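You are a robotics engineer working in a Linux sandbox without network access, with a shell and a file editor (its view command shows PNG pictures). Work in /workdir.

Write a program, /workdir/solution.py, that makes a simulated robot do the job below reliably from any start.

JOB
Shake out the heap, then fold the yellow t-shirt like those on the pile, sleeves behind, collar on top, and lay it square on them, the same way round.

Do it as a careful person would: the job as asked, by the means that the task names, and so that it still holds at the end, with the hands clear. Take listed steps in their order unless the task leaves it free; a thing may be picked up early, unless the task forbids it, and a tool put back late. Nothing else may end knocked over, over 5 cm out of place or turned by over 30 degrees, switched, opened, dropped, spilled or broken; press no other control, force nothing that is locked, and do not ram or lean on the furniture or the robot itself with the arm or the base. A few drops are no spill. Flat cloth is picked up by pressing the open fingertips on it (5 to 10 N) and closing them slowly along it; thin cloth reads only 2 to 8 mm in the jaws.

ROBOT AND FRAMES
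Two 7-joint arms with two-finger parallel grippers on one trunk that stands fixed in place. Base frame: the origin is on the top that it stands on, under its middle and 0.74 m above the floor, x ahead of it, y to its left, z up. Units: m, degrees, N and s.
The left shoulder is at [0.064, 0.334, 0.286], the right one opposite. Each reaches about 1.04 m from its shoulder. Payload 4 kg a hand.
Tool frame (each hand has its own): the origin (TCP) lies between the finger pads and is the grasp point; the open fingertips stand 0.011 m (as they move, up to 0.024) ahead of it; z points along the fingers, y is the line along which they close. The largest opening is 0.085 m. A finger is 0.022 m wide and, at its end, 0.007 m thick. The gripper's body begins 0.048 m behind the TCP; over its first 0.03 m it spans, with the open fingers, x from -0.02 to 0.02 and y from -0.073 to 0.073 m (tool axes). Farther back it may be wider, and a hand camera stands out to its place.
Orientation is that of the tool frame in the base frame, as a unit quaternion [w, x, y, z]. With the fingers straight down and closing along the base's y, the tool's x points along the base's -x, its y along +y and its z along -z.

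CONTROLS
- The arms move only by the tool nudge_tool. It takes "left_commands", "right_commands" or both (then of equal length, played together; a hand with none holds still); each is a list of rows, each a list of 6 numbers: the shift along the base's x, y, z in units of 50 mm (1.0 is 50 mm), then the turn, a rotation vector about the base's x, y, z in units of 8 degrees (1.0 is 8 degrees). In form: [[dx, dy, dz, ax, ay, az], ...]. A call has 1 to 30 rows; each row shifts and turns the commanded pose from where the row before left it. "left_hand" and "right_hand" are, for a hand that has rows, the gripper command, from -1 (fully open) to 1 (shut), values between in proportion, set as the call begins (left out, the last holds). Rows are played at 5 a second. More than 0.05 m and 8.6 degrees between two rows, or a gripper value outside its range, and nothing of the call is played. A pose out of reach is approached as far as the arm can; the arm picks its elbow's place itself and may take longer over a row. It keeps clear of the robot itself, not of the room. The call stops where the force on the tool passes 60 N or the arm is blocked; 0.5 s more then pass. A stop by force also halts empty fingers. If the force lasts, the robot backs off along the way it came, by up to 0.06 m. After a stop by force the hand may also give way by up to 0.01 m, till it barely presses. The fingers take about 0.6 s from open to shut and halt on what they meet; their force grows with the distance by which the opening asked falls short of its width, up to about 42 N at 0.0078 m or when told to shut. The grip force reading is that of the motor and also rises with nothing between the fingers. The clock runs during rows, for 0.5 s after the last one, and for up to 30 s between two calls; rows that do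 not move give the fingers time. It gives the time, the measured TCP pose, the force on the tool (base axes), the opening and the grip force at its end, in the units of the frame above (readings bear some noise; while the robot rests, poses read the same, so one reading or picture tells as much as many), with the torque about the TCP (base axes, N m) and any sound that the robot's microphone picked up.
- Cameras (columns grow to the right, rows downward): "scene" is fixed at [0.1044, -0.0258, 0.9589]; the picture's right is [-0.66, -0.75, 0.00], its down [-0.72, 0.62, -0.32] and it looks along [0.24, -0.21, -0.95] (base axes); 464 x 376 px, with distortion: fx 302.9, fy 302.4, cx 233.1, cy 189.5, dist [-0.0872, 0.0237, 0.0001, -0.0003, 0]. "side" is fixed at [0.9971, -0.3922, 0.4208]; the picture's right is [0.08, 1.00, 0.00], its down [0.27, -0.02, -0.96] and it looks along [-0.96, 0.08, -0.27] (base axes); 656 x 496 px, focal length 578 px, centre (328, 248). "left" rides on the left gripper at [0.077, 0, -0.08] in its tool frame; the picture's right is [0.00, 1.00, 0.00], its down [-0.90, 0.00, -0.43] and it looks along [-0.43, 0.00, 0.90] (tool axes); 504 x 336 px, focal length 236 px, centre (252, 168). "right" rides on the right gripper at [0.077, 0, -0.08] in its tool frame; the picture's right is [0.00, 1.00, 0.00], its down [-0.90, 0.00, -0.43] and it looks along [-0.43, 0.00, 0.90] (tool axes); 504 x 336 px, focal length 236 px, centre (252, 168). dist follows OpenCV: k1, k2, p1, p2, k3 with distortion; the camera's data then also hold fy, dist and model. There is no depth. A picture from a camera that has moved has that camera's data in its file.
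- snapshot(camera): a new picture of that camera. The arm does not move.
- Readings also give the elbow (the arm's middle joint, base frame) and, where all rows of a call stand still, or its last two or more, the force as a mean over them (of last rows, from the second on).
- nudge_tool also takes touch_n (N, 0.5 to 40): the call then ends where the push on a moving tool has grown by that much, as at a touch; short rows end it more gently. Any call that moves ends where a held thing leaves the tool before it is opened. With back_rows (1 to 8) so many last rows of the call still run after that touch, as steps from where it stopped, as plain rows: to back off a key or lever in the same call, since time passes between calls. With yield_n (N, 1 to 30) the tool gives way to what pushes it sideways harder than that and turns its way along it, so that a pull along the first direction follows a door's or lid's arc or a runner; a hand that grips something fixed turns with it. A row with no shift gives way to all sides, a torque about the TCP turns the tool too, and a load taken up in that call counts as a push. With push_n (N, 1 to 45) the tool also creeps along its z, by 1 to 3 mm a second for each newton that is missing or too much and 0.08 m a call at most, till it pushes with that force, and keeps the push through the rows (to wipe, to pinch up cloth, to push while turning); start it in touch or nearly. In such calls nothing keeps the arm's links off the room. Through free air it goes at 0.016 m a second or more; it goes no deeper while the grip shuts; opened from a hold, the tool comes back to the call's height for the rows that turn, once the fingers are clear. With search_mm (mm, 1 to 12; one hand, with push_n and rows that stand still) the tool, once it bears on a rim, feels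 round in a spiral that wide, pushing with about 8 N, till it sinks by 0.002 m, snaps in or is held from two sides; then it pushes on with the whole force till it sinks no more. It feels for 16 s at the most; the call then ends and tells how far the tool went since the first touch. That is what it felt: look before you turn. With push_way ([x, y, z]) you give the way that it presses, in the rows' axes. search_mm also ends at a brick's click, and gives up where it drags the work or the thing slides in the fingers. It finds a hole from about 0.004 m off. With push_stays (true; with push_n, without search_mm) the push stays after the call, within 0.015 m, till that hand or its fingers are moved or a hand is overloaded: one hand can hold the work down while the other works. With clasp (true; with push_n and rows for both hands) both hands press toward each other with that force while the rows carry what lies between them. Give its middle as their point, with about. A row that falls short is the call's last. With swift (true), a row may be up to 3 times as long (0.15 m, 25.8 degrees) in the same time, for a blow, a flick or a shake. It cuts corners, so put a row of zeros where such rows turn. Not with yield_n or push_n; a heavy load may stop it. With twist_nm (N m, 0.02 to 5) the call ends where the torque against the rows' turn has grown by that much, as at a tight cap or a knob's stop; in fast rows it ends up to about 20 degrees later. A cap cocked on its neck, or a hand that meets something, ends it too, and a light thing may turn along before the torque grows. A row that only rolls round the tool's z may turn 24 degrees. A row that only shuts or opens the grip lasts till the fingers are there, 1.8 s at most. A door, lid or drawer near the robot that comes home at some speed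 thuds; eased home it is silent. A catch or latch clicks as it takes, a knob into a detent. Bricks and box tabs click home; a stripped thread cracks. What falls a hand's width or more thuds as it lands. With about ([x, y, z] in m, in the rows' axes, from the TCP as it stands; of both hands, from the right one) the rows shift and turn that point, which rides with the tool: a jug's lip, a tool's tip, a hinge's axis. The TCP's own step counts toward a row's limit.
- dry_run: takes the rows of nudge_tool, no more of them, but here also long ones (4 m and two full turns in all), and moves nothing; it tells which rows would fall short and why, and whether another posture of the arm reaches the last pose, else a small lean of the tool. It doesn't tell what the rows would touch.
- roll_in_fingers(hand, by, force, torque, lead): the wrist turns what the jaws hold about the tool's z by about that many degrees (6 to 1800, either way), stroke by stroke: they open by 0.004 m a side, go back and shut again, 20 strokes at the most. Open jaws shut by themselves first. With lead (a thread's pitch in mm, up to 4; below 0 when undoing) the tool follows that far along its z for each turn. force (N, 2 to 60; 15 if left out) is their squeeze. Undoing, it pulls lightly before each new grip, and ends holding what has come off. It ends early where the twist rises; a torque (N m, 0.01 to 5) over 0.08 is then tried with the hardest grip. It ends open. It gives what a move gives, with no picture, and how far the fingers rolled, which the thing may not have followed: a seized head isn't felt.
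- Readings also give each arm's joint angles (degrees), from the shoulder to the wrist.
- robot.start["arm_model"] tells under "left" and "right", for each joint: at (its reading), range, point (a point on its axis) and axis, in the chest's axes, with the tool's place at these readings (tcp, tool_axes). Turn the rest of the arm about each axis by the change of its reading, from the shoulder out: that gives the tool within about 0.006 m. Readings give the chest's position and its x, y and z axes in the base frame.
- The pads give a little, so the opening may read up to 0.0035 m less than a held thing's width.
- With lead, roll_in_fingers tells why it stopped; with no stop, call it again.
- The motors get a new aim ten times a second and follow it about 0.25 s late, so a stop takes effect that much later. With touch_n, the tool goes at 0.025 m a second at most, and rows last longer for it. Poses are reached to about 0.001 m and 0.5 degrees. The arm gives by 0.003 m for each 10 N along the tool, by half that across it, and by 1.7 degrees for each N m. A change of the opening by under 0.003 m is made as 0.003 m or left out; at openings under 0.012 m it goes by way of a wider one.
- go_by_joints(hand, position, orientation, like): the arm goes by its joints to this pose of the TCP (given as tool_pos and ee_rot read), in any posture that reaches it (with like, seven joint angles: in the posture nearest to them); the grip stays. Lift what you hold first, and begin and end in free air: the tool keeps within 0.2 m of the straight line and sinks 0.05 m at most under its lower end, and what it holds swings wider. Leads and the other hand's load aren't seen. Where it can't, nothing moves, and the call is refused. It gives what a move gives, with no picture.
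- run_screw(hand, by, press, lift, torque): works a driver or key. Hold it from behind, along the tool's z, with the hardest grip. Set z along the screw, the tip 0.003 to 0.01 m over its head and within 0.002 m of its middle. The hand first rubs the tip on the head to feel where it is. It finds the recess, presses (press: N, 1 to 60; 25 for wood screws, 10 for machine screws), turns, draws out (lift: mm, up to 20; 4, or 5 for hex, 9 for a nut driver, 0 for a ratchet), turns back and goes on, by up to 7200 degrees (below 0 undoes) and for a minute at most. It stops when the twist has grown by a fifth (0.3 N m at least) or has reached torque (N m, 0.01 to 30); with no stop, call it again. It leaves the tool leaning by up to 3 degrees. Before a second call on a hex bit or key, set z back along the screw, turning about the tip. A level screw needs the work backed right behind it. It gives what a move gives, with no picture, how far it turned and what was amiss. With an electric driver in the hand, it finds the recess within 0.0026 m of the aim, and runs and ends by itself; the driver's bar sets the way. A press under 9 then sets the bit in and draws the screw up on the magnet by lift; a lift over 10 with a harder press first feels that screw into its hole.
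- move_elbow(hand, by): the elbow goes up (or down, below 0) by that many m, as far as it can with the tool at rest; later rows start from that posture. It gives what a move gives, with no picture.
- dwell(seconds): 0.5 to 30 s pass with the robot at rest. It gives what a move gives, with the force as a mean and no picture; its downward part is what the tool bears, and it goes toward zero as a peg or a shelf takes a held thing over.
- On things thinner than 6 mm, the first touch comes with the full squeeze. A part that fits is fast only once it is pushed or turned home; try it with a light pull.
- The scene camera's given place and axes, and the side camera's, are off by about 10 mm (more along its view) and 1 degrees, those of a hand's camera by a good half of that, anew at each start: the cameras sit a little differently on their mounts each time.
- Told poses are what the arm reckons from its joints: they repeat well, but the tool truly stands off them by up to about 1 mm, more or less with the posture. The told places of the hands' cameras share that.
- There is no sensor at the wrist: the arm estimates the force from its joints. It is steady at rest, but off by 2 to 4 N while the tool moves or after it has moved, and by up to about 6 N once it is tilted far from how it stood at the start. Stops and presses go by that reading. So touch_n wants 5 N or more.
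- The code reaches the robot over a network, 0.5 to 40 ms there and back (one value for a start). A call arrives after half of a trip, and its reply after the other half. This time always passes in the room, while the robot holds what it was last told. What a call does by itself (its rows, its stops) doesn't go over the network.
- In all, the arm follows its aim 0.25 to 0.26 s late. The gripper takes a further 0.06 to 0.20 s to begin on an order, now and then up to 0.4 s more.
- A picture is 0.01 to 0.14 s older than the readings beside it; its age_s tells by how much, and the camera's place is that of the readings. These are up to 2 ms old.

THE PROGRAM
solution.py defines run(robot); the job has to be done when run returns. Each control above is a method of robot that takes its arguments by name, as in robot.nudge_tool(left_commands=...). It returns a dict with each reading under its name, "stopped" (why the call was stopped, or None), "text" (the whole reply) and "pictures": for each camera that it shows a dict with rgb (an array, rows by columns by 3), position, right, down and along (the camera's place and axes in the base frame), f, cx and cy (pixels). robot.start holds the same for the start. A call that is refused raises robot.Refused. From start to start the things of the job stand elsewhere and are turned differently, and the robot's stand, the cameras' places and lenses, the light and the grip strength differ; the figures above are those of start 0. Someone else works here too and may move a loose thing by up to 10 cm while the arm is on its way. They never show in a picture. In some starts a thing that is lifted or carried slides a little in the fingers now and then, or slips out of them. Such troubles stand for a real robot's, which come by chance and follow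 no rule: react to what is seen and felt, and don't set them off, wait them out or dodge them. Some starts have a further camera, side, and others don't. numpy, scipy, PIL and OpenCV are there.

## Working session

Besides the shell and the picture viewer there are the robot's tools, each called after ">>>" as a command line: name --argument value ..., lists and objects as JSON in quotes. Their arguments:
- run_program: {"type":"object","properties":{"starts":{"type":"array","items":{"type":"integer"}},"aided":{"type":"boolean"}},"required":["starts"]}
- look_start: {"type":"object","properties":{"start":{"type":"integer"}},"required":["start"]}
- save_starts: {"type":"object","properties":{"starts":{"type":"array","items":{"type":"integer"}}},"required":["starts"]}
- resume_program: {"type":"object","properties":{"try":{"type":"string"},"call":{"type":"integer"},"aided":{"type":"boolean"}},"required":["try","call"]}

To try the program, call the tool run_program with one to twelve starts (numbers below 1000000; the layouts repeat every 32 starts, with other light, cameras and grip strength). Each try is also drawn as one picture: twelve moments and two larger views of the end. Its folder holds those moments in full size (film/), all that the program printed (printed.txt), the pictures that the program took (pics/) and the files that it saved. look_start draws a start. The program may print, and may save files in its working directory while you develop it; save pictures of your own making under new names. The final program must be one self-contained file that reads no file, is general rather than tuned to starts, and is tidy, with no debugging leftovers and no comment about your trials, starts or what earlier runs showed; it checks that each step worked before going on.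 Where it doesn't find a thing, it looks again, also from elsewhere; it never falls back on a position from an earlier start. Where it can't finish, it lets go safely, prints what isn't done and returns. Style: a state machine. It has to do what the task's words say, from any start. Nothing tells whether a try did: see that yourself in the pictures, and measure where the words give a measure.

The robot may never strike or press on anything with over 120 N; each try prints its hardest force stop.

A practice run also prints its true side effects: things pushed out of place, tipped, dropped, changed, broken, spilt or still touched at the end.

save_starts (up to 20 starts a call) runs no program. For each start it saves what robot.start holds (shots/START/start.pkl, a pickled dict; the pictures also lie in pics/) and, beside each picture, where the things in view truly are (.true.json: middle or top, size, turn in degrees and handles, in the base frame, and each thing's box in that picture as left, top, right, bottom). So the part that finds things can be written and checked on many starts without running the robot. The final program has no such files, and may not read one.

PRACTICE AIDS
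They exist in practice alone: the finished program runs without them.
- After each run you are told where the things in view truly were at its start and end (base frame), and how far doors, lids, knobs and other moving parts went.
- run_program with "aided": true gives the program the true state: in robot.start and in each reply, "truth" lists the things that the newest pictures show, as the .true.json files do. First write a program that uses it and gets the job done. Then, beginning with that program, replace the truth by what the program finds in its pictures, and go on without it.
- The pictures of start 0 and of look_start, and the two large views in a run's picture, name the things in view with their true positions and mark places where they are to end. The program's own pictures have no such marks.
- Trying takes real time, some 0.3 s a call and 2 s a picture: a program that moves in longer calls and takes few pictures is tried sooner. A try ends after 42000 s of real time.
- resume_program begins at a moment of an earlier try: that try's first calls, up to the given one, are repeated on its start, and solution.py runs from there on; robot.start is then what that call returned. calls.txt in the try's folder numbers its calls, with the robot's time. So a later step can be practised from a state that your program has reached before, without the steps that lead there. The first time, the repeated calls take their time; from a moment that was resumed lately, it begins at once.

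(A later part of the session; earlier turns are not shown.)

```bash
cd /workdir; sed -n 1,560p dev/final.py
```

```text
"""Shake out a heaped t-shirt, fold it, and lay it on the pile of folded shirts.

The job is a state machine (class Job):

  SURVEY      find the shirt and the pile
  PICK_UP     take the heap anywhere, lift it and shake it out
  REGRASP     hand over hand, take the lowest point, until two corners are held
  LAY_OUT     shake the shirt between the hands, draw it onto the table, read its outline
  TAKE_TIPS   take both sleeve tips; laying it out by them bares the hem
  TAKE_HEM    take both hem corners
  TURN_OVER   if it would come to lie face up: lay it crosswise and change hands
  DRAPE       lay it flat and face down, hem toward the robot
  FOLD_LEFT, FOLD_RIGHT   fold each side with its sleeve onto the back
  FOLD_HALF   bring the hem up to the shoulders
  STACK       take the packet by its shoulders and turn it over onto the pile
  INSPECT     compare it with the pile
  RECOVER     after a setback, begin again from what is still held

Lengths are in m and angles in degrees. A pose is [x, y, z, yaw, lean x, lean y]: the place of
the fingertips, the heading of the hand's camera side (the jaws close at right angles to it),
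and how far the fingers point away from straight down, toward x and toward y.
"""
from contextlib import suppress
from enum import Enum, auto

import cv2
import numpy as np
from scipy import ndimage
from scipy.spatial.transform import Rotation

# The robot and its table.
HANDS = ("left", "right")
SIGN = {"left": 1, "right": -1}
OTHER = {"left": "right", "right": "left"}
SHOULDER = {"left": np.array([0.06, 0.33, 0.286]), "right": np.array([0.06, -0.33, 0.286])}
TIP_AHEAD = 0.024       # shut fingertips ahead of the TCP
WRIST_BEHIND = 0.334    # wrist behind the fingertips
OPEN = 0.085
EMPTY = 0.0008          # shut jaws that read less than this hold nothing
FREE_ROWS = 212         # rows of a hand's picture that its own fingers leave free
TABLE_FRONT = 0.55
TABLE_RIGHT = -0.38
HANG_X = 0.44           # the shirt is hung up here, on the middle line, over the table
TIME_LIMIT = 430.0

# The shirt, lying flat: u across it, v from the hem toward the collar.
HEM, ARMPIT, CUFF = (0.175, 0.0), (0.173, 0.285), (0.214, 0.283)
TIP, SHOULDER_SEAM, NECK = (0.253, 0.385), (0.15, 0.443), (0.056, 0.478)
SHOULDER_U = 0.074      # the folded shirt is carried by its shoulders, this far from its middle
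CLOTH_STIFFNESS = 230   # N/m, between two hands
PILE_TOP = 0.041


class Setback(Exception):
    """A step did not work, but the job can be taken up again."""


class GiveUp(Exception):
    """The job cannot be finished."""


# ---------------------------------------------------------------- geometry

def unit(heading):
    return np.array([np.cos(np.radians(heading)), np.sin(np.radians(heading))])


def heading_of(vector):
    return np.degrees(np.arctan2(vector[1], vector[0]))


def nearest_angle(angle, near, period=360):
    return near + (angle - near + period / 2) % period - period / 2


def pose(x, y, z, yaw=0.0, lean_x=0.0, lean_y=0.0):
    return np.array([x, y, z, yaw, lean_x, lean_y], float)


def raised(place, by):
    return place + pose(0, 0, by)


def at_height(place, z):
    return raised(place, z - place[2])


def orientation(place):
    lean = Rotation.from_rotvec([place[5], -place[4], 0], degrees=True)
    return lean * Rotation.from_euler("xz", [180, place[3]], degrees=True)


def finger_axis(place):
    return orientation(place).apply([0, 0, 1])


def wrist_of(place):
    return place[:3] - WRIST_BEHIND * finger_axis(place)


def level(hand, x, y, z, lean=88):
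    """A pose with the fingers about level, pointing at the other hand's side, camera on top."""
    return pose(x, y, z, -90 * SIGN[hand], 0, -lean * SIGN[hand])


def beyond_reach(hand, place):
    """By how much the wrist would be too near to its shoulder or too far from it."""
    distance = np.linalg.norm(wrist_of(place) - SHOULDER[hand])
    return max(0.255 - distance, distance - 0.7, 0)


def leaned_into_reach(hand, place, heading):
    """The pose, leaned along a heading as little as brings it within reach, or as near as may be."""
    leaned = [place + pose(0, 0, 0, 0, *(lean * unit(heading))) for lean in sorted(range(-27, 28, 3), key=abs)]
    return min(leaned, key=lambda place: beyond_reach(hand, place))


def pinch_pose(hand, point, closing):
    """A reachable pose at a point of the table whose jaws close about along a heading."""
    toward = heading_of(point - SHOULDER[hand][:2])
    for off in (0, 20, -20, 40, -40, 60, -60, 90):
        yaw = nearest_angle(closing + off + 90, toward, 180)
        place = leaned_into_reach(hand, pose(*point, 0, yaw), yaw)
        if not beyond_reach(hand, place):
            return place
    raise Setback("the cloth lies out of reach")


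class Frame:
    """Axes on the table: v along a heading, u to the left of it."""

    def __init__(self, origin, heading):
        self.origin, self.heading = np.array(origin, float), heading
        self.axes = np.array([unit(heading + 90), unit(heading)])

    def xy(self, uv):
        return self.origin + np.asarray(uv) @ self.axes

    def uv(self, xy):
        return (np.asarray(xy)[..., :2] - self.origin) @ self.axes.T

    def shifted(self, u, v, turn=0.0):
        return Frame(self.xy((u, v)), self.heading + turn)

    def pose(self, u, v, z, yaw=0.0, lean_u=0.0, lean_v=0.0):
        return pose(*self.xy((u, v)), z, self.heading + yaw, *(np.array([lean_u, lean_v]) @ self.axes))


# ---------------------------------------------------------------- seeing

def colour_ratios(picture):
    """Logarithms of red over green and of blue over green, and the green itself."""
    rgb = cv2.GaussianBlur(picture["rgb"].astype(np.float32), (0, 0), 0.6) + 6
    return np.log(rgb[..., 0] / rgb[..., 1]), np.log(rgb[..., 2] / rgb[..., 1]), rgb[..., 1]


def yellow(picture):
    red, blue, green = colour_ratios(picture)
    plain = -blue - 1.5 * np.abs(red - 0.15) > 0.5
    glaring = (green > 225) & (-blue > 0.15) & (-blue > 3.5 * red) & (red > -0.05)
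    return plain | glaring


def project(picture, points):
    """Columns and rows at which points show in a picture."""
    rays = points - picture["position"]
    scale = picture["f"] / np.maximum(rays @ picture["along"], 1e-3)
    return picture["cx"] + scale * (rays @ picture["right"]), picture["cy"] + scale * (rays @ picture["down"])


def largest_part(mask):
    labels, count = ndimage.label(mask)
    if count == 0:
        return mask
    return labels == 1 + np.argmax(np.bincount(labels.ravel())[1:])


class TopView:
    """A picture laid onto a level plane, as a grid over the table."""

    CELL = 0.002
    CORNER = np.array([-0.1, -0.55])
    SHAPE = (400, 650)

    def __init__(self, picture, height):
        cells = np.moveaxis(np.indices(self.SHAPE), 0, -1) * self.CELL + self.CORNER
        columns, rows = project(picture, np.dstack([cells, np.full(self.SHAPE, height)]))
        self.maps = columns.astype(np.float32), rows.astype(np.float32)

    def sample(self, image):
        return cv2.remap(image.astype(np.float32), *self.maps, cv2.INTER_LINEAR)

    def blob(self, mask):
        """The largest patch of a picture's mask, on the grid and without holes."""
        patch = largest_part(ndimage.binary_opening(self.sample(mask) > 0.5, iterations=2))
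        return ndimage.binary_fill_holes(patch)

    def points(self, cells):
        return np.argwhere(cells) * self.CELL + self.CORNER


class Shirt:
    """The yellow cloth as one picture shows it from above."""

    def __init__(self, picture, height=0.008):
        view = TopView(picture, height)
        self.cells = view.blob(yellow(picture))
        self.points = view.points(self.cells)
        self.area = len(self.points) * TopView.CELL ** 2
        red, blue, _ = colour_ratios(picture)
        self.bluish = view.points((view.sample(blue - red) > 0.2) & self.cells)

    def shows_print(self, pile=None):
        """Whether the print on the chest shows; blue that a pile may show through a gap is left out."""
        points = self.bluish
        if pile:
            points = points[(np.abs(pile.frame.uv(points)) > pile.size / 2 + 0.03).any(axis=1)]
        return len(points) * TopView.CELL ** 2 > 1.5e-4

    def corner(self, near, outward, radius=0.06):
        """The point near a place that lies farthest along a heading, or None."""
        points = self.points[np.linalg.norm(self.points - near, axis=1) < radius]
        if len(points) < 30:
            return None
        reach = points @ unit(outward)
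        tip = points[reach > reach.max() - 0.004].mean(axis=0)
        return tip + (reach.max() - tip @ unit(outward)) * unit(outward)

    def fit(self, outline, frame):
        """Lay an outline on the cloth's edge, starting from a frame: the misfit and its frame."""
        gap = ndimage.distance_transform_edt(self.cells == ndimage.binary_erosion(self.cells))
        gap = np.minimum(gap * TopView.CELL, 0.04)
        dots = np.concatenate([np.linspace(a, b, int(np.linalg.norm(b - a) / 0.015) + 1, endpoint=False)
                               for a, b in zip(outline, outline[1:])])
        dots = dots[dots[:, 1] > 0.11]
        shifts = np.mgrid[-0.06:0.061:0.005, -0.11:0.031:0.005].reshape(2, -1).T
        best = np.inf, frame
        for turn in range(-18, 19, 2):
            turned = frame.shifted(0, 0, turn)
            places = turned.xy(shifts[:, None] + dots)
            cells = np.clip(np.rint((places - TopView.CORNER) / TopView.CELL), 0, np.array(TopView.SHAPE) - 1)
            misfit = gap[tuple(cells.astype(int).T)].T
            misfit = np.where(places[..., 0] > TABLE_FRONT + 0.03, np.minimum(misfit, 0.015), misfit).mean(axis=1)
            if misfit.min() < best[0]:
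                best = misfit.min(), turned.shifted(*shifts[misfit.argmin()])
        return best

    def span(self, frame, v):
        """The least and the greatest u of the cloth at a v of a frame."""
        uv = frame.uv(self.points)
        across = uv[np.abs(uv[:, 1] - v) < 0.003, 0]
        if len(across) == 0:
            raise Setback("the shirt is shorter than it should be")
        return np.array([across.min(), across.max()])

    def body_frame(self, heading):
        """The frame of a shirt that lies hem first, from the middle of its hem along its sides."""
        frame = Frame(self.points.mean(axis=0), heading)
        for _ in range(2):
            frame = frame.shifted(0, np.percentile(frame.uv(self.points)[:, 1], 0.5))
            stations = np.arange(0.04, 0.22, 0.01)
            slope, offset = np.polyfit(stations, [self.span(frame, v).mean() for v in stations], 1)
            frame = frame.shifted(offset, 0, np.degrees(np.arctan(slope)))
        return frame


def rectangle(points, heading):
    """The frame at the middle of the rectangle round some points, and its width and length."""
    angle = cv2.minAreaRect((points * 1000).astype(np.float32))[2]
    frame = Frame(points.mean(axis=0), nearest_angle(angle, heading, 90))
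    low, high = np.percentile(frame.uv(points), [0.2, 99.8], axis=0)
    return frame.shifted(*(low + high) / 2), high - low


def shoulder_line(points, frame, beyond):
    """The frame midway between the shoulders, the far corners of the cloth beyond a v of a frame."""
    uv = frame.uv(points)
    uv = uv[(uv[:, 1] > beyond) & (np.abs(uv[:, 0]) < 0.15)]
    if len(uv) < 1000:
        raise Setback("the shoulders are not where they should be")
    chest = uv[np.abs(uv[:, 1] - np.percentile(uv[:, 1], 99) + 0.06) < 0.015, 0]
    middle = np.percentile(chest, [0.5, 99.5]).mean()
    sides = [uv[np.abs(uv[:, 0] - middle - sign * SHOULDER_U) < 0.01, 1] for sign in (1, -1)]
    if min(map(len, sides)) == 0:
        raise Setback("the shoulders are not where they should be")
    return frame.shifted(middle, min(side.max() for side in sides))


class Pile:
    """The top shirt of the pile; its frame's v points away from the collar."""

    def __init__(self, frame, size):
        self.frame, self.size = frame, size
        self.corners = frame.xy(np.array([[1, 1], [1, -1], [-1, -1], [-1, 1]]) * size / 2)

    @classmethod
    def find(cls, picture):
        view = TopView(picture, PILE_TOP - 0.014)
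        red, blue, _ = colour_ratios(picture)
        on_table = project(picture, np.array([[HANG_X, TABLE_RIGHT + 0.1, 0.0]]))[0][0]
        dyed = (red < -0.25) & (blue - red > 0.3)
        dyed[:, max(int(on_table), 0):] = False
        cells = view.blob(dyed)
        if cells.sum() * TopView.CELL ** 2 < 0.03:
            return None
        top_colour = np.median(view.sample(blue)[cells])
        points = view.points(view.blob(dyed & (np.abs(blue - top_colour) < 0.4)))
        if len(points) * TopView.CELL ** 2 < 0.03:
            return None
        frame, size = rectangle(points, 0)
        return cls(frame, size) if 0.17 < size.min() and size.max() < 0.3 else None


def hanging_mask(picture):
    """The yellow cloth that hangs into a hand's picture from above."""
    labels, _ = ndimage.label(ndimage.binary_opening(yellow(picture)[:FREE_ROWS]))
    return ndimage.binary_fill_holes(np.isin(labels, labels[1][labels[1] > 0]))


def rays_of(picture, columns, rows):
    """The rays through some pixels, each of length 1 along the camera's view."""
    return picture["along"] + (np.multiply.outer(columns - picture["cx"], picture["right"])
                               + np.multiply.outer(rows - picture["cy"], picture["down"])) / picture["f"]


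def lowest_pixel(picture):
    """Column and row of the lowest end of the hanging cloth, or None."""
    rows, columns = np.nonzero(hanging_mask(picture))
    if len(rows) < 150:
        return None
    return np.array([columns[rows >= rows.max() - 8].mean(), rows.max()])


def shading(picture, mask):
    """Light and shade on the cloth, against a plain ground."""
    shade = cv2.GaussianBlur(np.log(picture["rgb"][:FREE_ROWS, :, :2].mean(axis=2, dtype=np.float32) + 8), (0, 0), 0.7)
    return np.where(mask, shade - np.median(shade[mask]), np.float32(0.5))


def likeness(a, b):
    """How well two pictures agree round each pixel."""
    def mean(image):
        return cv2.blur(image, (9, 9))

    spread = (mean(a * a) - mean(a) ** 2) * (mean(b * b) - mean(b) ** 2)
    return (mean(a * b) - mean(a) * mean(b)) / np.sqrt(np.abs(spread) + 1e-8) - 2 * np.minimum(np.abs(a - b), 0.3)


def hanging_surface(pictures):
    """Points on the lower end of hanging cloth: each pixel of the first picture, at the depth
    at which the other pictures agree best with it."""
    masks = [hanging_mask(picture) for picture in pictures]
    shades = [shading(picture, mask) for picture, mask in zip(pictures, masks)]
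    rows, columns = np.nonzero(masks[0])
    window = np.s_[max(rows.max() - 60, 0):rows.max() + 6, max(columns.min() - 5, 0):columns.max() + 6]
    rows, columns = (index[window] for index in np.indices(masks[0].shape))
    cloth, eye, rays = masks[0][window], pictures[0]["position"], rays_of(pictures[0], columns, rows)
    depths, scores = 1 / np.linspace(1 / 0.1, 1 / 0.4, 100), []
    for depth in depths:
        score = 0
        for picture, shade in zip(pictures[1:], shades[1:]):
            maps = [coordinate.astype(np.float32) for coordinate in project(picture, eye + depth * rays)]
            score += likeness(shades[0][window], cv2.remap(shade, *maps, cv2.INTER_LINEAR, None, cv2.BORDER_REPLICATE))
        scores.append(cv2.GaussianBlur(score * cloth, (0, 0), 6))
    return (eye + depths[np.argmax(scores, axis=0), None] * rays)[cloth]


def lowest_tail(cloth):
    """The middle of the lowest few centimetres of hanging cloth, at the height of its end."""
    bottom = np.partition(cloth[:, 2], 10)[10]
    end = cloth[cloth[:, 2] <= bottom + 0.005]
    end = end[np.argmin(np.linalg.norm(end - np.median(end, axis=0), axis=1))]
    tail = cloth[(cloth[:, 2] < bottom + 0.03) & (np.linalg.norm(cloth[:, :2] - end[:2], axis=1) < 0.035)]
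    return np.r_[np.median(tail[:, :2], axis=0), bottom]


def mirrored(point):
    return -point[0], point[1]


def hung_from(left, right, between):
    """The part of the shirt's outline between two held corners, in the frame of the hands."""
    left, right, between = np.array(left), np.array(right), np.array(between)
    across = (left - right) / np.linalg.norm(left - right)
    points = np.vstack([left, between, right]) - (left + right) / 2
    return np.c_[points @ across, np.abs(points @ [-across[1], across[0]])]


_SLEEVE_AND_COLLAR = [ARMPIT, CUFF, TIP, SHOULDER_SEAM, NECK, mirrored(NECK), mirrored(SHOULDER_SEAM)]
BY_HEM_CORNER_AND_TIP = hung_from(HEM, mirrored(TIP), _SLEEVE_AND_COLLAR)
BY_TIPS = hung_from(TIP, mirrored(TIP), [CUFF, ARMPIT, HEM, mirrored(HEM), mirrored(ARMPIT), mirrored(CUFF)])


# ---------------------------------------------------------------- moving

class Arms:
    """Both arms, moved by poses of the fingertips."""

    def __init__(self, robot):
        self.robot, self.readings = robot, robot.start

    @property
    def time(self):
        return self.readings["time"]

    def pose(self, hand):
        w, x, y, z = self.readings[hand + "_ee_rot"]
        turn = Rotation.from_quat([x, y, z, w])
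        axis = turn.apply([0, 0, 1])
        lean = np.degrees(np.arccos(np.clip(-axis[2], -1, 1))) * unit(heading_of(axis))
        place = pose(*(self.readings[hand + "_tool_pos"] + TIP_AHEAD * axis), 0, *lean)
        yaw = heading_of((Rotation.from_rotvec([lean[1], -lean[0], 0], degrees=True).inv() * turn).apply([1, 0, 0]))
        # Of the yaws a full turn apart, the one that the wrist's last joint stands at.
        toward = heading_of(place[:2] - SHOULDER[hand][:2])
        place[3] = nearest_angle(yaw, toward - SIGN[hand] * self.readings[hand + "_joint angles"][6])
        return place

    def holds(self, hand):
        return EMPTY < self.readings[hand + "_opening"] < 0.02

    def expect_hold(self, *hands):
        for hand in hands:
            if not self.holds(hand):
                raise Setback(f"the {hand} hand holds no cloth")

    def tension(self):
        """How hard the cloth draws the hands toward each other."""
        return (self.readings["right_ft_force"][1] - self.readings["left_ft_force"][1]) / 2

    def look(self, camera):
        return self.robot.snapshot(camera=camera)["pictures"][camera]

    def _call(self, control, **arguments):
        try:
            self.readings = control(**arguments)
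        except self.robot.Refused as refusal:
            raise Setback(f"a move was refused ({refusal})") from None
        if self.readings["stopped"] and "touch_n" not in arguments:
            raise Setback(f"a move was stopped ({self.readings['stopped']})")

    def _play(self, rows, widths, **options):
        for hand, width in widths.items():
            options[hand + "_hand"] = float(np.clip(1 - 2 * width / OPEN, -1, 1))
        for first in range(0, max(map(len, rows.values())), 30):
            commands = {hand + "_commands": np.asarray(part[first:first + 30], float).tolist()
                        for hand, part in rows.items()}
            self._call(self.robot.nudge_tool, **commands, **options)

    def move(self, paths, widths=None, step=0.09, turn=20, **options):
        """Lead each hand through its poses, in step, by at most so much a row."""
        widths = widths or {}
        paths = {**{hand: [self.pose(hand)] for hand in widths}, **paths}
        here = {hand: self.pose(hand) for hand in paths}
        rows = {hand: [] for hand in paths}
        for leg in range(max(map(len, paths.values()))):
            goals = {hand: path[min(leg, len(path) - 1)] for hand, path in paths.items()}
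            count = max(max(np.linalg.norm(goal[:3] - here[hand][:3]) / step,
                            np.linalg.norm(goal[3:] - here[hand][3:]) / turn) for hand, goal in goals.items())
            for hand, goal in goals.items():
                places = np.linspace(here[hand], goal, max(int(np.ceil(count)), 1) + 1)
                rows[hand] += [self._row(a, b) for a, b in zip(places, places[1:])]
            here = goals
        if step > 0.045 or turn > 8:
            options["swift"] = True
        self._play(rows, widths, **options)

    @staticmethod
    def _row(start, end):
        shift = end[:3] - start[:3] - TIP_AHEAD * (finger_axis(end) - finger_axis(start))
        turn = (orientation(end) * orientation(start).inv()).as_rotvec(degrees=True)
        return np.r_[shift / 0.05, turn / 8]

    def grip(self, hands, width, **options):
        self._play({hand: np.zeros((1, 6)) for hand in hands}, dict.fromkeys(hands, width), **options)

    def wait(self, seconds):
        self._call(self.robot.dwell, seconds=seconds)

    def shake(self, hands, height, times=2):
        down, up = [0, 0, -height / 0.05, 0, 0, 0], [0, 0, height / 0.05, 0, 0, 0]
        self._play({hand: [down, up] * times for hand in hands}, {}, swift=True)
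        self.expect_hold(*hands)

    def raise_elbows(self, hands, limit=35):
        """Bring up an elbow that has swung far round the line from shoulder to wrist."""
        for hand in hands:
            line = wrist_of(self.pose(hand)) - SHOULDER[hand]
            out = np.cross(line, self.readings[hand + "_elbow"] - SHOULDER[hand])
            upright = np.cross(line, [0, 0, 1])
            if out @ upright < np.cos(np.radians(limit)) * np.linalg.norm(out) * np.linalg.norm(upright):
                self._call(self.robot.move_elbow, hand=hand, by=0.3)

    def unwind(self, hands):
        """Undo the twist that an upright upper arm gathers between its first and third joints."""
        self.raise_elbows(hands)
        for hand in hands:
            angles = list(self.readings[hand + "_joint angles"])
            if abs(angles[2]) > 30 and abs(angles[1]) < 25:
                angles[:3] = nearest_angle(angles[0] - angles[2], 0), 0, 0
                with suppress(self.robot.Refused):
                    self.readings = self.robot.go_by_joints(hand=hand, position=self.readings[hand + "_tool_pos"],
                                                            orientation=self.readings[hand + "_ee_rot"], like=angles)

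    def hover(self, places, width, via=None, height=0.07):
        """Bring the opened hands above their places."""
        via = via or {}
        self.move({hand: via.get(hand, []) + [raised(place, height)] for hand, place in places.items()},
                  dict.fromkeys(places, width))
        self.raise_elbows(places)

    def pinch(self, places, slack=None):
        """Press the fingertips on flat cloth and close them along it, shifting by the slack."""
        self.move({hand: [raised(place, 0.003 + 0.011 * np.sin(np.radians(np.linalg.norm(place[4:]))))]
                   for hand, place in places.items()}, step=0.035, turn=8)
        rows = {hand: np.zeros((3, 6)) for hand in places}
        for hand, shift in (slack or {}).items():
            rows[hand][2, :2] = shift / 0.05
        self._play(rows, {}, push_n=7)
        self.grip(places, 0, push_n=7)

    def let_go(self, paths, width=0.024):
        """Open a little and follow paths that stroke the pinched cloth flat."""
        self.grip(paths, width)
        self.move(paths, step=0.06)


# ---------------------------------------------------------------- the job

class State(Enum):
    SURVEY = auto()
    PICK_UP = auto()
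    REGRASP = auto()
    LAY_OUT = auto()
    TAKE_TIPS = auto()
    TAKE_HEM = auto()
    TURN_OVER = auto()
    DRAPE = auto()
    FOLD_LEFT = auto()
    FOLD_RIGHT = auto()
    FOLD_HALF = auto()
    STACK = auto()
    INSPECT = auto()
    RECOVER = auto()
    DONE = auto()


class Job:
    """Each state is the method of its name, which returns the next state."""

    TABLE_VIEW = pose(0.38, -0.13, 0.445, 0, 5)
    PACKET_VIEW = pose(0.4, -0.13, 0.33, 0, 7)
    PILE_VIEW = pose(0.32, 0.27, 0.336, 0, 11)
    DRAPE_HEADING = -6

    def __init__(self, robot):
        self.arms = Arms(robot)
        self.state = State.SURVEY
        self.pile = None        # the pile, as last seen
        self.shirt = None       # the shirt, as last seen
        self.heaped = True      # the shirt still lies as it was found
```

```bash
cd /workdir; sed -n 560,1200p dev/final.py
```

```text
        self.heaped = True      # the shirt still lies as it was found
        self.holder = None      # the hand by which the shirt hangs
        self.grabs = 0          # lowest points taken since it was picked up
        self.span = None        # distance of the hands at which it is just taut
        self.targets = {}       # corners to take next: hand -> (point, outward heading)
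        self.face_up = False    # draped by its hem as it is, it would lie face up

    def run(self):
        try:
            while self.state is not State.DONE:
                if self.arms.time > TIME_LIMIT:
                    raise GiveUp("the time is up")
                self.step()
            print("The shirt lies folded on the pile.")
        except GiveUp as reason:
            self.put_down()
            print(f"Not done: the shirt is not neatly folded on the pile; {reason} ({self.state.name}).")

    def step(self):
        try:
            self.state = getattr(self, self.state.name.lower())()
        except Setback as setback:
            print(f"{self.state.name}: {setback}.")
            if self.state is State.RECOVER:
                self.arms.wait(2)
            self.state = State.RECOVER

    # ---- looking

    def clear_of_table(self, hand):
        place = self.arms.pose(hand)
        return at_height(place, max(place[2], 0.18))

    def pile_view(self):
        if self.pile is None:
            return self.PILE_VIEW
        x, y = self.pile.frame.origin
        return pose(max(x - 0.02, 0.3), y, *self.PILE_VIEW[2:])

    def step_back(self, view=TABLE_VIEW):
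        """Open hands: the right one looks down on the table, the left one on the pile."""
        self.arms.move({"left": [self.clear_of_table("left"), self.pile_view()],
                        "right": [self.clear_of_table("right"), view]}, dict.fromkeys(HANDS, OPEN))
        self.arms.unwind(HANDS)

    def see_shirt(self, height=0.008):
        """Look for the shirt with the right hand, from other places too if need be."""
        start = self.arms.pose("right")
        for shift in (None, (0.1, 0, 0.05), (0, -0.15, 0.05), (0.05, 0.12, 0.1)):
            if shift:
                self.arms.move({"right": [start + pose(*shift)]})
            self.shirt = Shirt(self.arms.look("right"), height)
            if self.shirt.area > 0.01:
                return self.shirt
        raise GiveUp("it is nowhere to be seen on the table")

    def see_pile(self):
        """Look for the pile with the left hand, from other places too if need be."""
        start = self.arms.pose("left")
        for shift in (None, (0, 0, 0.12), (0.05, 0.15, 0.1), (0.1, -0.08, 0.1)):
            if shift:
                self.arms.move({"left": [start + pose(*shift)]})
            pile = Pile.find(self.arms.look("left"))
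            if pile:
                self.pile = pile
                return pile
        raise GiveUp("the pile is nowhere to be seen")

    # ---- shaking out

    def survey(self):
        self.step_back()
        self.see_shirt(0.05 if self.heaped else 0.015)
        if self.pile is None:
            self.see_pile()
        return State.PICK_UP

    def pick_up(self):
        arms = self.arms
        arms.move({"right": [level("right", 0.52, -0.33, 0.3)]})
        if self.heaped:
            self.heaped = False
            self.grasp_heap()
        else:
            self.pinch_anywhere()
        arms.expect_hold("left")
        self.holder, self.grabs = "left", 0
        arms.move({"left": [at_height(arms.pose("left"), 0.3), level("left", HANG_X, 0, 0.58)]})
        arms.shake(["left"], 0.13, times=3)
        return State.REGRASP

    def grasp_heap(self):
        """Close the left hand on the top folds of the heap, wherever it lies by then."""
        arms, middle = self.arms, self.shirt.points.mean(axis=0)
        for _ in range(3):
            arms.move({"left": [pose(*middle, 0.26, -90)]})
            heap = Shirt(arms.look("left"), 0.06)
            if heap.area < 0.005:
                raise Setback("the heap is no longer where it was seen")
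            seen, middle = middle, heap.points.mean(axis=0)
            if np.linalg.norm(middle - seen) < 0.03:
                break
        arms.move({"left": [pose(*middle, 0.15, -90), pose(*middle, 0.05, -90)]}, step=0.05)
        arms.grip(["left"], 0)

    def pinch_anywhere(self):
        """Pinch the shirt with the left hand near an end of it, however high it lies there."""
        points = self.shirt.points
        handy = points[(points[:, 0] > 0.18) & (points[:, 0] < TABLE_FRONT - 0.02) & (points[:, 1] > -0.3)
                       & (np.linalg.norm(points - SHOULDER["left"][:2], axis=1) > 0.2)]
        if len(handy) == 0:
            handy = points
        middle = handy.mean(axis=0)
        end = handy[np.argmax(np.linalg.norm(handy - middle, axis=1))]
        outward = heading_of(end - middle)
        place = pinch_pose("left", end - 0.025 * unit(outward), outward)
        self.arms.hover({"left": place}, 0.05, height=0.08)
        self.arms.move({"left": [raised(place, -0.005)]}, step=0.01, turn=8, touch_n=6)
        self.arms.grip(["left"], 0, push_n=7)

    def regrasp(self):
        arms, holder, seeker = self.arms, self.holder, OTHER[self.holder]
        tail = self.find_tail()
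        length = arms.pose(holder)[2] - tail[2]
        grab = level(seeker, *tail, lean=100)
        grab[:3] += 0.026 * finger_axis(grab)
        before = grab + pose(0, 0.1 * SIGN[seeker], -0.03)
        arms.move({seeker: [before, raised(grab, -0.03), raised(grab, 0.026)]}, step=0.05)
        arms.grip([seeker], 0)
        if not arms.holds(seeker):
            arms.move({seeker: [before]}, {seeker: OPEN})
            return State.REGRASP
        self.grabs += 1
        # The hands part and come to one height, so that the cloth hangs free between them.
        apart = min(length, 0.5) / 4
        middle = (arms.pose(holder)[2] + tail[2]) / 2
        paths = {holder: [level(holder, HANG_X, apart * SIGN[holder], middle + apart)],
                 seeker: [level(seeker, HANG_X, apart * SIGN[seeker], middle - apart)]}
        if self.grabs >= 2 and length > 0.44:
            self.span = min(length - 0.01, 0.49)
            self.spread(paths, {hand: -90 * SIGN[hand] for hand in HANDS})
            return State.LAY_OUT
        for hand in HANDS:
            paths[hand].append(level(hand, HANG_X, 1.2 * apart * SIGN[hand], 0.6))
        arms.move(paths)
        arms.expect_hold(seeker)
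        arms.move({holder: [arms.pose(holder), arms.pose(holder) + pose(0, 0.07 * SIGN[holder], -0.03)],
                   seeker: [arms.pose(seeker), raised(arms.pose(seeker), 0.08)]}, {holder: OPEN})
        self.holder = seeker
        return State.REGRASP

    def find_tail(self):
        """Hang the shirt up and find its lowest point from three views of the free hand."""
        arms, holder, seeker = self.arms, self.holder, OTHER[self.holder]
        top, eye = (0.8, 0.29) if self.grabs else (0.58, 0.27)

        def view(x=0.0, z=0.0):
            return level(seeker, HANG_X + x, 0.17 * SIGN[seeker], eye + z, lean=98)

        for _ in range(5):
            arms.move({holder: [level(holder, HANG_X, 0, top)], seeker: [view()]}, {seeker: OPEN})
            arms.expect_hold(holder)
            picture = arms.look(seeker)
            end = lowest_pixel(picture)
            if end is None:
                eye, top = min(eye + 0.07, 0.4), max(top - 0.05, 0.52)
            elif end[1] < 45:
                eye += 0.05
            elif end[1] > 175:
                eye, top = max(eye - 0.04, 0.2), min(top + 0.04, 0.85)
            else:
                pictures = [self.look_when_still(seeker, end)]
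                for x, z in ((0.07, 0.015), (-0.07, -0.015)):
                    arms.move({seeker: [view(x, z)]}, step=0.075)
                    pictures.append(arms.look(seeker))
                if all(lowest_pixel(picture) is not None for picture in pictures):
                    return lowest_tail(hanging_surface(pictures))
        raise Setback("the lowest point of the hanging shirt was not found")

    def look_when_still(self, hand, end):
        """A picture of the hanging shirt once its end has stopped swinging."""
        for _ in range(5):
            self.arms.wait(0.6)
            picture = self.arms.look(hand)
            before, end = end, lowest_pixel(picture)
            if end is None or np.linalg.norm(end - before) < 2.5:
                break
        return picture

    # ---- spreading

    def over_front(self, x, z, lean, yaws):
        """Poses of both hands that hold the shirt spread across the table."""
        right = min(-0.15 - self.span / 2, -0.345) if self.span < 0.47 else -0.345
        return {hand: pose(x, right + self.span * (hand == "left"), z, yaws[hand], lean, -20 * SIGN[hand])
                for hand in HANDS}

    def spread(self, paths, yaws):
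        """Go on from some paths to hold the shirt just taut, above the table's front."""
        ends = self.over_front(0.54, 0.47, 20, yaws)
        self.arms.move({hand: paths[hand] + [ends[hand]] for hand in HANDS})
        self.arms.expect_hold(*HANDS)
        self.ease_span(6)

    def ease_span(self, limit):
        """Hold the shirt less wide from now on if it pulls harder than a limit."""
        tension = self.arms.tension()
        if tension > limit:
            self.span -= min((tension - limit / 2) / CLOTH_STIFFNESS, 0.03)

    def lay_out(self):
        arms = self.arms
        yaws = {hand: arms.pose(hand)[3] for hand in HANDS}
        arms.shake(HANDS, 0.09)
        way = [self.over_front(*point, yaws) for point in
               [(0.63, 0.41, 25), (0.62, 0.27, 15), (0.5, 0.17, 5), (0.36, 0.11, -5), (0.215, 0.06, -22)]]
        way[-1]["right"][2] = 0.03
        arms.move({hand: [places[hand] for places in way] for hand in HANDS}, step=0.07)
        arms.expect_hold(*HANDS)
        line = Frame((arms.pose("left")[:2] + arms.pose("right")[:2]) / 2, 0)
        arms.grip(["right"], 0.03)
        arms.move({"right": [arms.pose("right") + pose(0.02, -0.03, 0.05), self.clear_of_table("right"),
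                             self.TABLE_VIEW]}, {"right": OPEN})
        arms.unwind(["right"])
        shirt = self.see_shirt()
        outlines = {"both": BY_TIPS, "right": BY_HEM_CORNER_AND_TIP, "left": BY_HEM_CORNER_AND_TIP * [-1, 1]}
        fits = {tip: shirt.fit(outline, line) for tip, outline in outlines.items()}
        tip = min(fits, key=lambda key: fits[key][0])
        misfit, frame = fits[tip]
        if misfit > 0.016:
            raise Setback("the laid shirt shows no known outline")
        if tip == "both":
            self.face_up = self.face_up and not shirt.shows_print(self.pile)
            self.targets = {hand: (frame.xy((HEM[0] * SIGN[hand], TIP[1])), frame.heading + 45 * SIGN[hand])
                            for hand in HANDS}
            return State.TAKE_HEM
        self.face_up = shirt.shows_print(self.pile)
        self.targets = {OTHER[tip]: (frame.xy(outlines[tip][3]), frame.heading - 28 * SIGN[tip])}
        if tip == "right":
            self.targets["right"] = (frame.xy(outlines[tip][-1] + (0.02, 0.03)), frame.heading - 90)
        return State.TAKE_TIPS

    def release_left(self):
        if self.arms.holds("left"):
            self.arms.grip(["left"], 0.03)

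    def take_corners(self, place_for, via, slack=None):
        """Pinch the target corners, after a second look at each from just above it."""
        def places():
            return {hand: place_for(hand, self.on_table(point - 0.013 * unit(outward)), outward)
                    for hand, (point, outward) in self.targets.items()}

        self.aim(dict.fromkeys(self.targets, self.shirt), 0.07)
        self.arms.hover(places(), 0.038, via, height=0.08)
        self.aim({hand: Shirt(self.arms.look(hand), 0.005) for hand in self.targets}, 0.035)
        self.arms.pinch(places(), slack)

    def aim(self, shirts, radius):
        for hand, (point, outward) in self.targets.items():
            corner = shirts[hand].corner(point, outward, radius)
            if corner is None:
                raise Setback("a corner is not where it should be")
            self.targets[hand] = corner, outward

    @staticmethod
    def on_table(point):
        return np.array([min(point[0], TABLE_FRONT - 0.018), max(point[1], TABLE_RIGHT + 0.018)])

    def take_tips(self):
        arms = self.arms
        if "left" in self.targets:
            self.release_left()
        self.take_corners(pinch_pose, {hand: [self.clear_of_table(hand)] for hand in self.targets})
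        arms.expect_hold(*HANDS)
        here = {hand: arms.pose(hand) for hand in HANDS}
        self.span = np.clip(np.linalg.norm(here["left"][:2] - here["right"][:2]), 0.4, 0.46)
        self.spread({hand: [raised(here[hand], 0.12)] for hand in HANDS}, {hand: here[hand][3] for hand in HANDS})
        return State.LAY_OUT

    def take_hem(self):
        arms = self.arms
        self.release_left()
        across = self.targets["left"][0] - self.targets["right"][0]
        hem = Frame((0, 0), nearest_angle(heading_of(across) - 90, 0))
        self.take_corners(lambda hand, point, _: pose(*point, 0, hem.heading - 45 * SIGN[hand]),
                          {hand: [self.clear_of_table(hand)] for hand in HANDS},
                          {hand: -0.012 * SIGN[hand] * hem.axes[0] for hand in HANDS})
        arms.expect_hold(*HANDS)
        left, right = arms.pose("left")[:2], arms.pose("right")[:2]
        if not 0.25 < np.linalg.norm(left - right) < 0.34:
            raise Setback("the corners taken are not those of the hem")
        hem, self.span = Frame((left + right) / 2, hem.heading), 2 * HEM[0] - 0.044
        up = self.by_hem(hem, [(-0.02, 0.18, 70, 10, 0)])
        aloft = self.by_hem(Frame((0.5, -0.14), self.DRAPE_HEADING), [(0, 0.5, 90, 35, 0)])
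        if abs(hem.heading) > 45:
            turning = self.by_hem(Frame((0.42, -0.08), hem.heading / 2), [(0, 0.42, 90, 15, 0)])
            up = {hand: up[hand] + turning[hand] for hand in HANDS}
        arms.move({hand: up[hand] + aloft[hand] for hand in HANDS}, step=0.08)
        arms.shake(HANDS, 0.07)
        self.ease_span(4)
        return State.TURN_OVER if self.face_up else State.DRAPE

    def by_hem(self, frame, way):
        """Paths of the hands that hold the hem: rows of v, z, inward yaw, lean and extra width."""
        return {hand: [frame.pose(SIGN[hand] * (self.span / 2 + wider), v, z, -yaw * SIGN[hand], 0, lean)
                       for v, z, yaw, lean, wider in way] for hand in HANDS}

    def turn_over(self):
        arms = self.arms
        frame = Frame((0.36, -0.11), 75)
        turning = self.by_hem(Frame((0.43, -0.02), 40), [(0, 0.48, 90, 30, 0)])
        laying = self.by_hem(frame, [(0.25, 0.4, 85, 35, 0), (0.26, 0.29, 85, 20, 0), (0.18, 0.14, 95, 0, 0),
                                     (0.09, 0.06, 105, -15, 0), (0.035, 0.02, 110, -25, -0.003)])
        arms.move({hand: turning[hand] + laying[hand] for hand in HANDS}, step=0.07)
        arms.expect_hold(*HANDS)
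        arms.let_go(self.by_hem(frame, [(0.025, 0.024, 110, -27, 0.008), (0, 0.02, 110, -27, 0.024),
                                        (0, 0.1, 110, -27, 0.024)]))
        self.step_back()
        self.see_shirt()
        hem = frame.shifted(0, 0, 180)
        self.targets = {hand: (hem.xy((HEM[0] * SIGN[hand], 0)), hem.heading + 45 * SIGN[hand]) for hand in HANDS}
        self.face_up = False
        return State.TAKE_HEM

    def drape(self):
        arms = self.arms
        frame = Frame((0.125, np.clip(self.pile.corners[:, 1].min() - 0.205, -0.12, -0.095)), self.DRAPE_HEADING)
        arms.move(self.by_hem(frame, [(0.52, 0.48, 90, 35, 0), (0.51, 0.28, 90, 15, 0), (0.38, 0.16, 100, 0, 0),
                                      (0.2, 0.08, 120, -15, 0), (0.1, 0.045, 135, -25, 0),
                                      (0.035, 0.018, 135, -33, -0.003)]), step=0.07)
        arms.expect_hold(*HANDS)
        arms.let_go(self.by_hem(frame, [(0.025, 0.024, 135, -33, 0.008), (0.005, 0.02, 135, -36, 0.026),
                                        (0.005, 0.1, 135, -36, 0.026)]))
        self.step_back()
        self.see_pile()
        shirt = self.see_shirt()
        body = shirt.body_frame(frame.heading)
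        widths = [np.ptp(shirt.span(body, v)) for v in np.arange(0.04, 0.25, 0.03)]
        if min(widths) < 0.32 or max(widths) > 0.38:
            raise Setback("the shirt does not lie flat")
        cuffs = {hand: self.cuff(body, SIGN[hand]) for hand in HANDS}
        self.face_up = shirt.shows_print(self.pile)
        if not self.face_up and min(u for u, _ in cuffs.values()) > 0.205:
            return State.FOLD_LEFT
        self.targets = {hand: (body.xy((u * SIGN[hand], v)), body.heading + 75 * SIGN[hand])
                        for hand, (u, v) in cuffs.items()}
        return State.TAKE_TIPS

    # ---- folding

    def cuff(self, body, sign):
        """How far out (u) a sleeve reaches, at the place (v) where it is best pinched."""
        uv = body.uv(self.shirt.points[self.shirt.points[:, 0] < TABLE_FRONT + 0.01]) * [sign, 1]
        uv = uv[uv[:, 1] > ARMPIT[1]]
        if len(uv) == 0:
            raise Setback("the shirt is shorter than it should be")
        v = uv[np.argmax(uv @ [0.97, 0.24]), 1] - 0.022
        return (self.shirt.span(body, v) * sign).max(), v

    def fold_left(self):
        self.fold_side(1)
        return State.FOLD_RIGHT

    def fold_right(self):
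        self.fold_side(-1)
        return State.FOLD_HALF

    def fold_side(self, sign):
        """Fold one side in: the left hand takes its hem corner and the right hand its cuff."""
        arms, shirt = self.arms, self.shirt
        body = shirt.body_frame(self.DRAPE_HEADING)
        stations = np.arange(0.04, 0.25, 0.01)
        half_width = np.polyfit(stations, [np.ptp(shirt.span(body, v)) / 2 for v in stations], 1)
        strip = self.pile.size[0] + 0.004
        flap = HEM[0] - strip / 2
        holds = {"left": ((shirt.span(body, 0.035) * sign).max(), 0.028), "right": self.cuff(body, sign)}
        # Leans along the shirt, at the start and at the end, that keep the two arms apart.
        leans = {"left": (-15, -15), "right": (0, 0)} if sign > 0 else {"left": (-27, -12), "right": (0, -12)}
        starts, folds, strokes = {}, {}, {}
        for hand, (edge, v) in holds.items():
            half = np.polyval(half_width, v)
            # The second flap makes up for half of what the first one left too wide or too narrow.
            crease = half - (flap if sign > 0 else (flap + 2 * half - strip) / 2)
            start, end = edge - 0.004, 2 * crease - edge + 0.015
            arch = min(0.04, 0.02 + 0.15 * (start - end))
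            way = [(start, 0, 0), (start - 0.008, 0.7 * arch, 0), (start - 0.03, arch, 7), (end + 0.02, arch, 35),
                   (end, 0.018, 35), (end - 0.012, 0.026, 35), (end - 0.03, 0.032, 35), (end - 0.03, 0.12, 35)]
            path = [body.pose(sign * u, v, z, 0, sign * lean, np.interp(lean, (0, 35), leans[hand]))
                    for u, z, lean in way]
            starts[hand], folds[hand], strokes[hand] = path[0], path[1:5], path[5:]
        arms.hover(starts, 0.036, {"left": [body.pose(0.2, 0.1, 0.22, 0, 0, -15)],
                                   "right": [body.pose(0.15 * sign, 0.37, 0.3)]})
        arms.pinch(starts)
        arms.expect_hold(*HANDS)
        arms.move(folds, step=0.04, turn=8)
        arms.let_go(strokes)
        self.step_back()
        shirt = self.see_shirt()
        body = shirt.body_frame(body.heading)
        reach = max((shirt.span(body, v) * sign).max() for v in np.arange(0.02, 0.39, 0.02))
        if reach > (strip if sign < 0 else strip + flap) / 2 + 0.025:
            raise Setback("the side has not stayed folded in")

    def fold_half(self):
        arms, shirt = self.arms, self.shirt
        body = shirt.body_frame(self.DRAPE_HEADING)
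        right_edge, left_edge = shirt.span(body, 0.025)
        body = body.shifted((left_edge + right_edge) / 2, 0)
        half = (left_edge - right_edge) / 2 - 0.024
        start = leaned_into_reach("right", body.pose(-half, 0.006, 0, -90, -12), body.heading + 90)
        lean = body.axes[0] @ start[4:]

        def paths(frame, way):
            return {hand: [frame.pose(SIGN[hand] * (half + wider), v, z, -90, lean_u, lean_v)
                           for v, z, lean_u, lean_v, wider in way] for hand in HANDS}

        above, down = (paths(body, [row]) for row in [(0.12, 0.25, lean, 0, 0), (0.006, 0, lean, 0, 0)])
        starts = {hand: down[hand][0] for hand in HANDS}
        arms.hover(starts, 0.04, above)
        arms.pinch(starts)
        arms.expect_hold(*HANDS)
        # Lifting the hem straight up draws the collar in from over the table's edge.
        arms.move(paths(body, [(0.012, 0.05, lean, 0, 0.002), (0.02, 0.165, lean, 0, 0.004),
                               (0.06, 0.165, lean, 0, 0.004), (0.24, 0.135, 0, 0, 0.004)]), step=0.045, turn=8)
        arms.expect_hold(*HANDS)
        # The hem is laid a little short of the shoulders, so that a finger can get at each half.
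        shoulders = self.shoulder_frame(body)
        arms.move(paths(shoulders, [(-0.085, 0.09, 0, -5, 0.004), (-0.043, 0.035, 0, -15, 0.004)]),
                  step=0.045, turn=8)
        arms.let_go(paths(shoulders, [(-0.031, 0.036, 0, -15, 0.004), (-0.006, 0.034, 0, -10, 0.004),
                                      (-0.006, 0.13, 0, 0, 0.004)]))
        self.step_back(self.PACKET_VIEW)
        self.see_shirt(0.01)
        return State.STACK

    def shoulder_frame(self, body):
        """The frame between the strip's shoulders, as the hands see them on their way."""
        return shoulder_line(np.vstack([Shirt(self.arms.look(hand), 0.006).points for hand in HANDS]), body, 0.3)

    # ---- stacking

    def stack(self):
        arms, pile = self.arms, self.see_pile()
        packet, size = rectangle(self.shirt.points, self.DRAPE_HEADING)
        if np.abs(size - pile.size).max() > 0.05:
            raise Setback("the packet has not the size of those on the pile")
        grip = shoulder_line(self.shirt.points, packet, 0).shifted(0, -0.031)
        hanging = size[1] / 2 + packet.uv(grip.origin)[1] - 0.021

        def paths(frame, way):
            """Rows of v, z and the right hand's inward lean."""
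            return {hand: [leaned_into_reach(hand, frame.pose(sign * SHOULDER_U, v, z, 90, lean if sign < 0 else -5),
                                             frame.heading) for v, z, lean in way] for hand, sign in SIGN.items()}

        starts = {hand: path[0] for hand, path in paths(grip, [(0, 0.004, 8)]).items()}
        arms.hover(starts, 0.042, paths(grip, [(0, 0.22, 8)]))
        arms.pinch(starts)
        arms.expect_hold(*HANDS)
        arms.move(paths(grip, [(-0.01, 0.06, 10), (-0.06, 0.17, 15), (-0.08, 0.29, 20)]), step=0.045, turn=8)
        arms.expect_hold(*HANDS)
        far = pile.frame.shifted(0, size[1] / 2)
        arms.move(paths(far, [(0, 0.29, 22), (0, PILE_TOP + hanging + 0.005, 22)]), step=0.06)
        arms.expect_hold(*HANDS)
        arms.move(paths(far, [(-part * hanging, PILE_TOP + 0.025 + (1 - part) ** 0.85 * (hanging - 0.02), 22)
                              for part in (0.25, 0.5, 0.75, 1)]), step=0.035, turn=8)
        arms.let_go(paths(far, [(-hanging - 0.02, 0.064, 22), (-hanging - 0.06, 0.062, 22),
                                (-hanging - 0.06, 0.15, 22)]), 0.034)
        return State.INSPECT

    def inspect(self):
        self.step_back()
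        pile = self.pile
        shirt = Shirt(self.arms.look("left"), PILE_TOP + 0.008)
        if shirt.area < 0.02:
            raise Setback("the shirt is not on the pile")
        edges = np.percentile(pile.frame.uv(shirt.points), [0.2, 99.8], axis=0)
        if np.abs(edges - [-pile.size / 2, pile.size / 2]).max() > 0.025 or not shirt.shows_print():
            raise Setback("the shirt does not lie square on the pile")
        return State.DONE

    # ---- setbacks

    def recover(self):
        arms = self.arms
        holding = [hand for hand in HANDS if arms.holds(hand)]
        if not holding:
            return State.SURVEY
        self.holder, self.grabs = holding[0], 1
        free = OTHER[self.holder]
        arms.move({hand: [self.clear_of_table(hand)] for hand in HANDS}, {free: OPEN})
        arms.move({self.holder: [level(self.holder, HANG_X, 0.1 * SIGN[self.holder], 0.6, lean=60)],
                   free: [level(free, 0.5, 0.3 * SIGN[free], 0.35, lean=60)]})
        arms.raise_elbows(HANDS)
        return State.REGRASP

    def put_down(self):
        """Lower whatever is held onto the table, let go of it and lift the hands clear."""
        arms = self.arms
        try:
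            holding = [hand for hand in HANDS if arms.holds(hand)]
            if holding:
                arms.move({hand: [self.clear_of_table(hand)] for hand in HANDS})
                arms.move({hand: [pose(0.38, -0.13 + 0.12 * SIGN[hand], z) for z in (0.4, 0.1)] for hand in HANDS})
            arms.grip(HANDS, OPEN)
            self.step_back()
        except Setback as setback:
            print(f"While letting go: {setback}.")


def run(robot):
    Job(robot).run()
```

```bash
cd /workdir; ls runs | tail -30; d=$(ls -d runs/*010*start9*); echo $d; ls $d; sed -n 170,215p $d/calls.txt | cut -c1-200; grep -n "STATE" $d/log.txt
```

```text
005_start0
005_start1
005_start10
005_start12
005_start18
005_start2
005_start20
005_start22
005_start3
005_start4
005_start5
005_start9
006_start0
006_start2
006_start3
006_start9
007_start2
008_start2
009_start2
010_start0
010_start2
010_start3
010_start9
m
m1
m2
m3
m4
m5
t1
runs/010_start9
calls.txt
film
film.png
log.pk
log.txt
pics
printed.txt
solution.py
170 176.2 s snapshot
171 177.4 s nudge_tool
172 177.4 s snapshot
173 180.5 s nudge_tool
174 180.5 s snapshot
175 181.7 s nudge_tool
176 181.7 s snapshot
177 183.7 s nudge_tool
178 183.8 s snapshot
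179 187.0 s nudge_tool
180 187.0 s snapshot
181 187.0 s snapshot
182 191.4 s nudge_tool
183 191.4 s snapshot
184 193.1 s nudge_tool
185 193.1 s snapshot
186 194.2 s nudge_tool
187 194.2 s snapshot
188 195.4 s nudge_tool
189 195.4 s snapshot
190 198.3 s nudge_tool
191 198.3 s snapshot
192 198.3 s snapshot
193 198.4 s snapshot
194 200.0 s nudge_tool
195 200.1 s snapshot
196 201.2 s nudge_tool
197 201.2 s snapshot
198 202.5 s nudge_tool
199 202.5 s snapshot
200 205.6 s nudge_tool
201 205.6 s snapshot
202 205.6 s snapshot
203 205.7 s snapshot
204 210.7 s nudge_tool
205 210.7 s snapshot
206 212.3 s nudge_tool
207 212.3 s snapshot
208 213.5 s nudge_tool
209 213.5 s snapshot
210 219.0 s nudge_tool
211 219.0 s snapshot
212 221.3 s nudge_tool
213 221.3 s snapshot
214 224.7 s nudge_tool
215 224.7 s snapshot
1:STATE SURVEY t 0.0 face_up False span None grabs 0
13:STATE PICK_UP t 4.4 face_up False span None grabs 0
46:STATE REGRASP t 23.2 face_up False span None grabs 0
102:STATE REGRASP t 39.3 face_up False span None grabs 1
151:STATE REGRASP t 56.7 face_up False span None grabs 2
197:STATE REGRASP t 69.8 face_up False span None grabs 3
241:STATE LAY_OUT t 89.0 face_up False span 0.45031187250023275 grabs 4
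267:STATE TAKE_TIPS t 100.3 face_up False span 0.45031187250023275 grabs 4
297:STATE LAY_OUT t 109.7 face_up False span 0.45382355980426403 grabs 4
323:STATE TAKE_HEM t 120.1 face_up False span 0.45382355980426403 grabs 4
368:STATE DRAPE t 137.3 face_up False span 0.306 grabs 4
398:STATE FOLD_LEFT t 150.0 face_up False span 0.306 grabs 4
447:STATE FOLD_RIGHT t 170.2 face_up False span 0.306 grabs 4
493:STATE FOLD_HALF t 187.0 face_up False span 0.306 grabs 4
548:STATE STACK t 205.6 face_up False span 0.306 grabs 4
601:STATE INSPECT t 230.8 face_up False span 0.306 grabs 4
611:STATE RECOVER t 234.2 face_up False span 0.306 grabs 4
```

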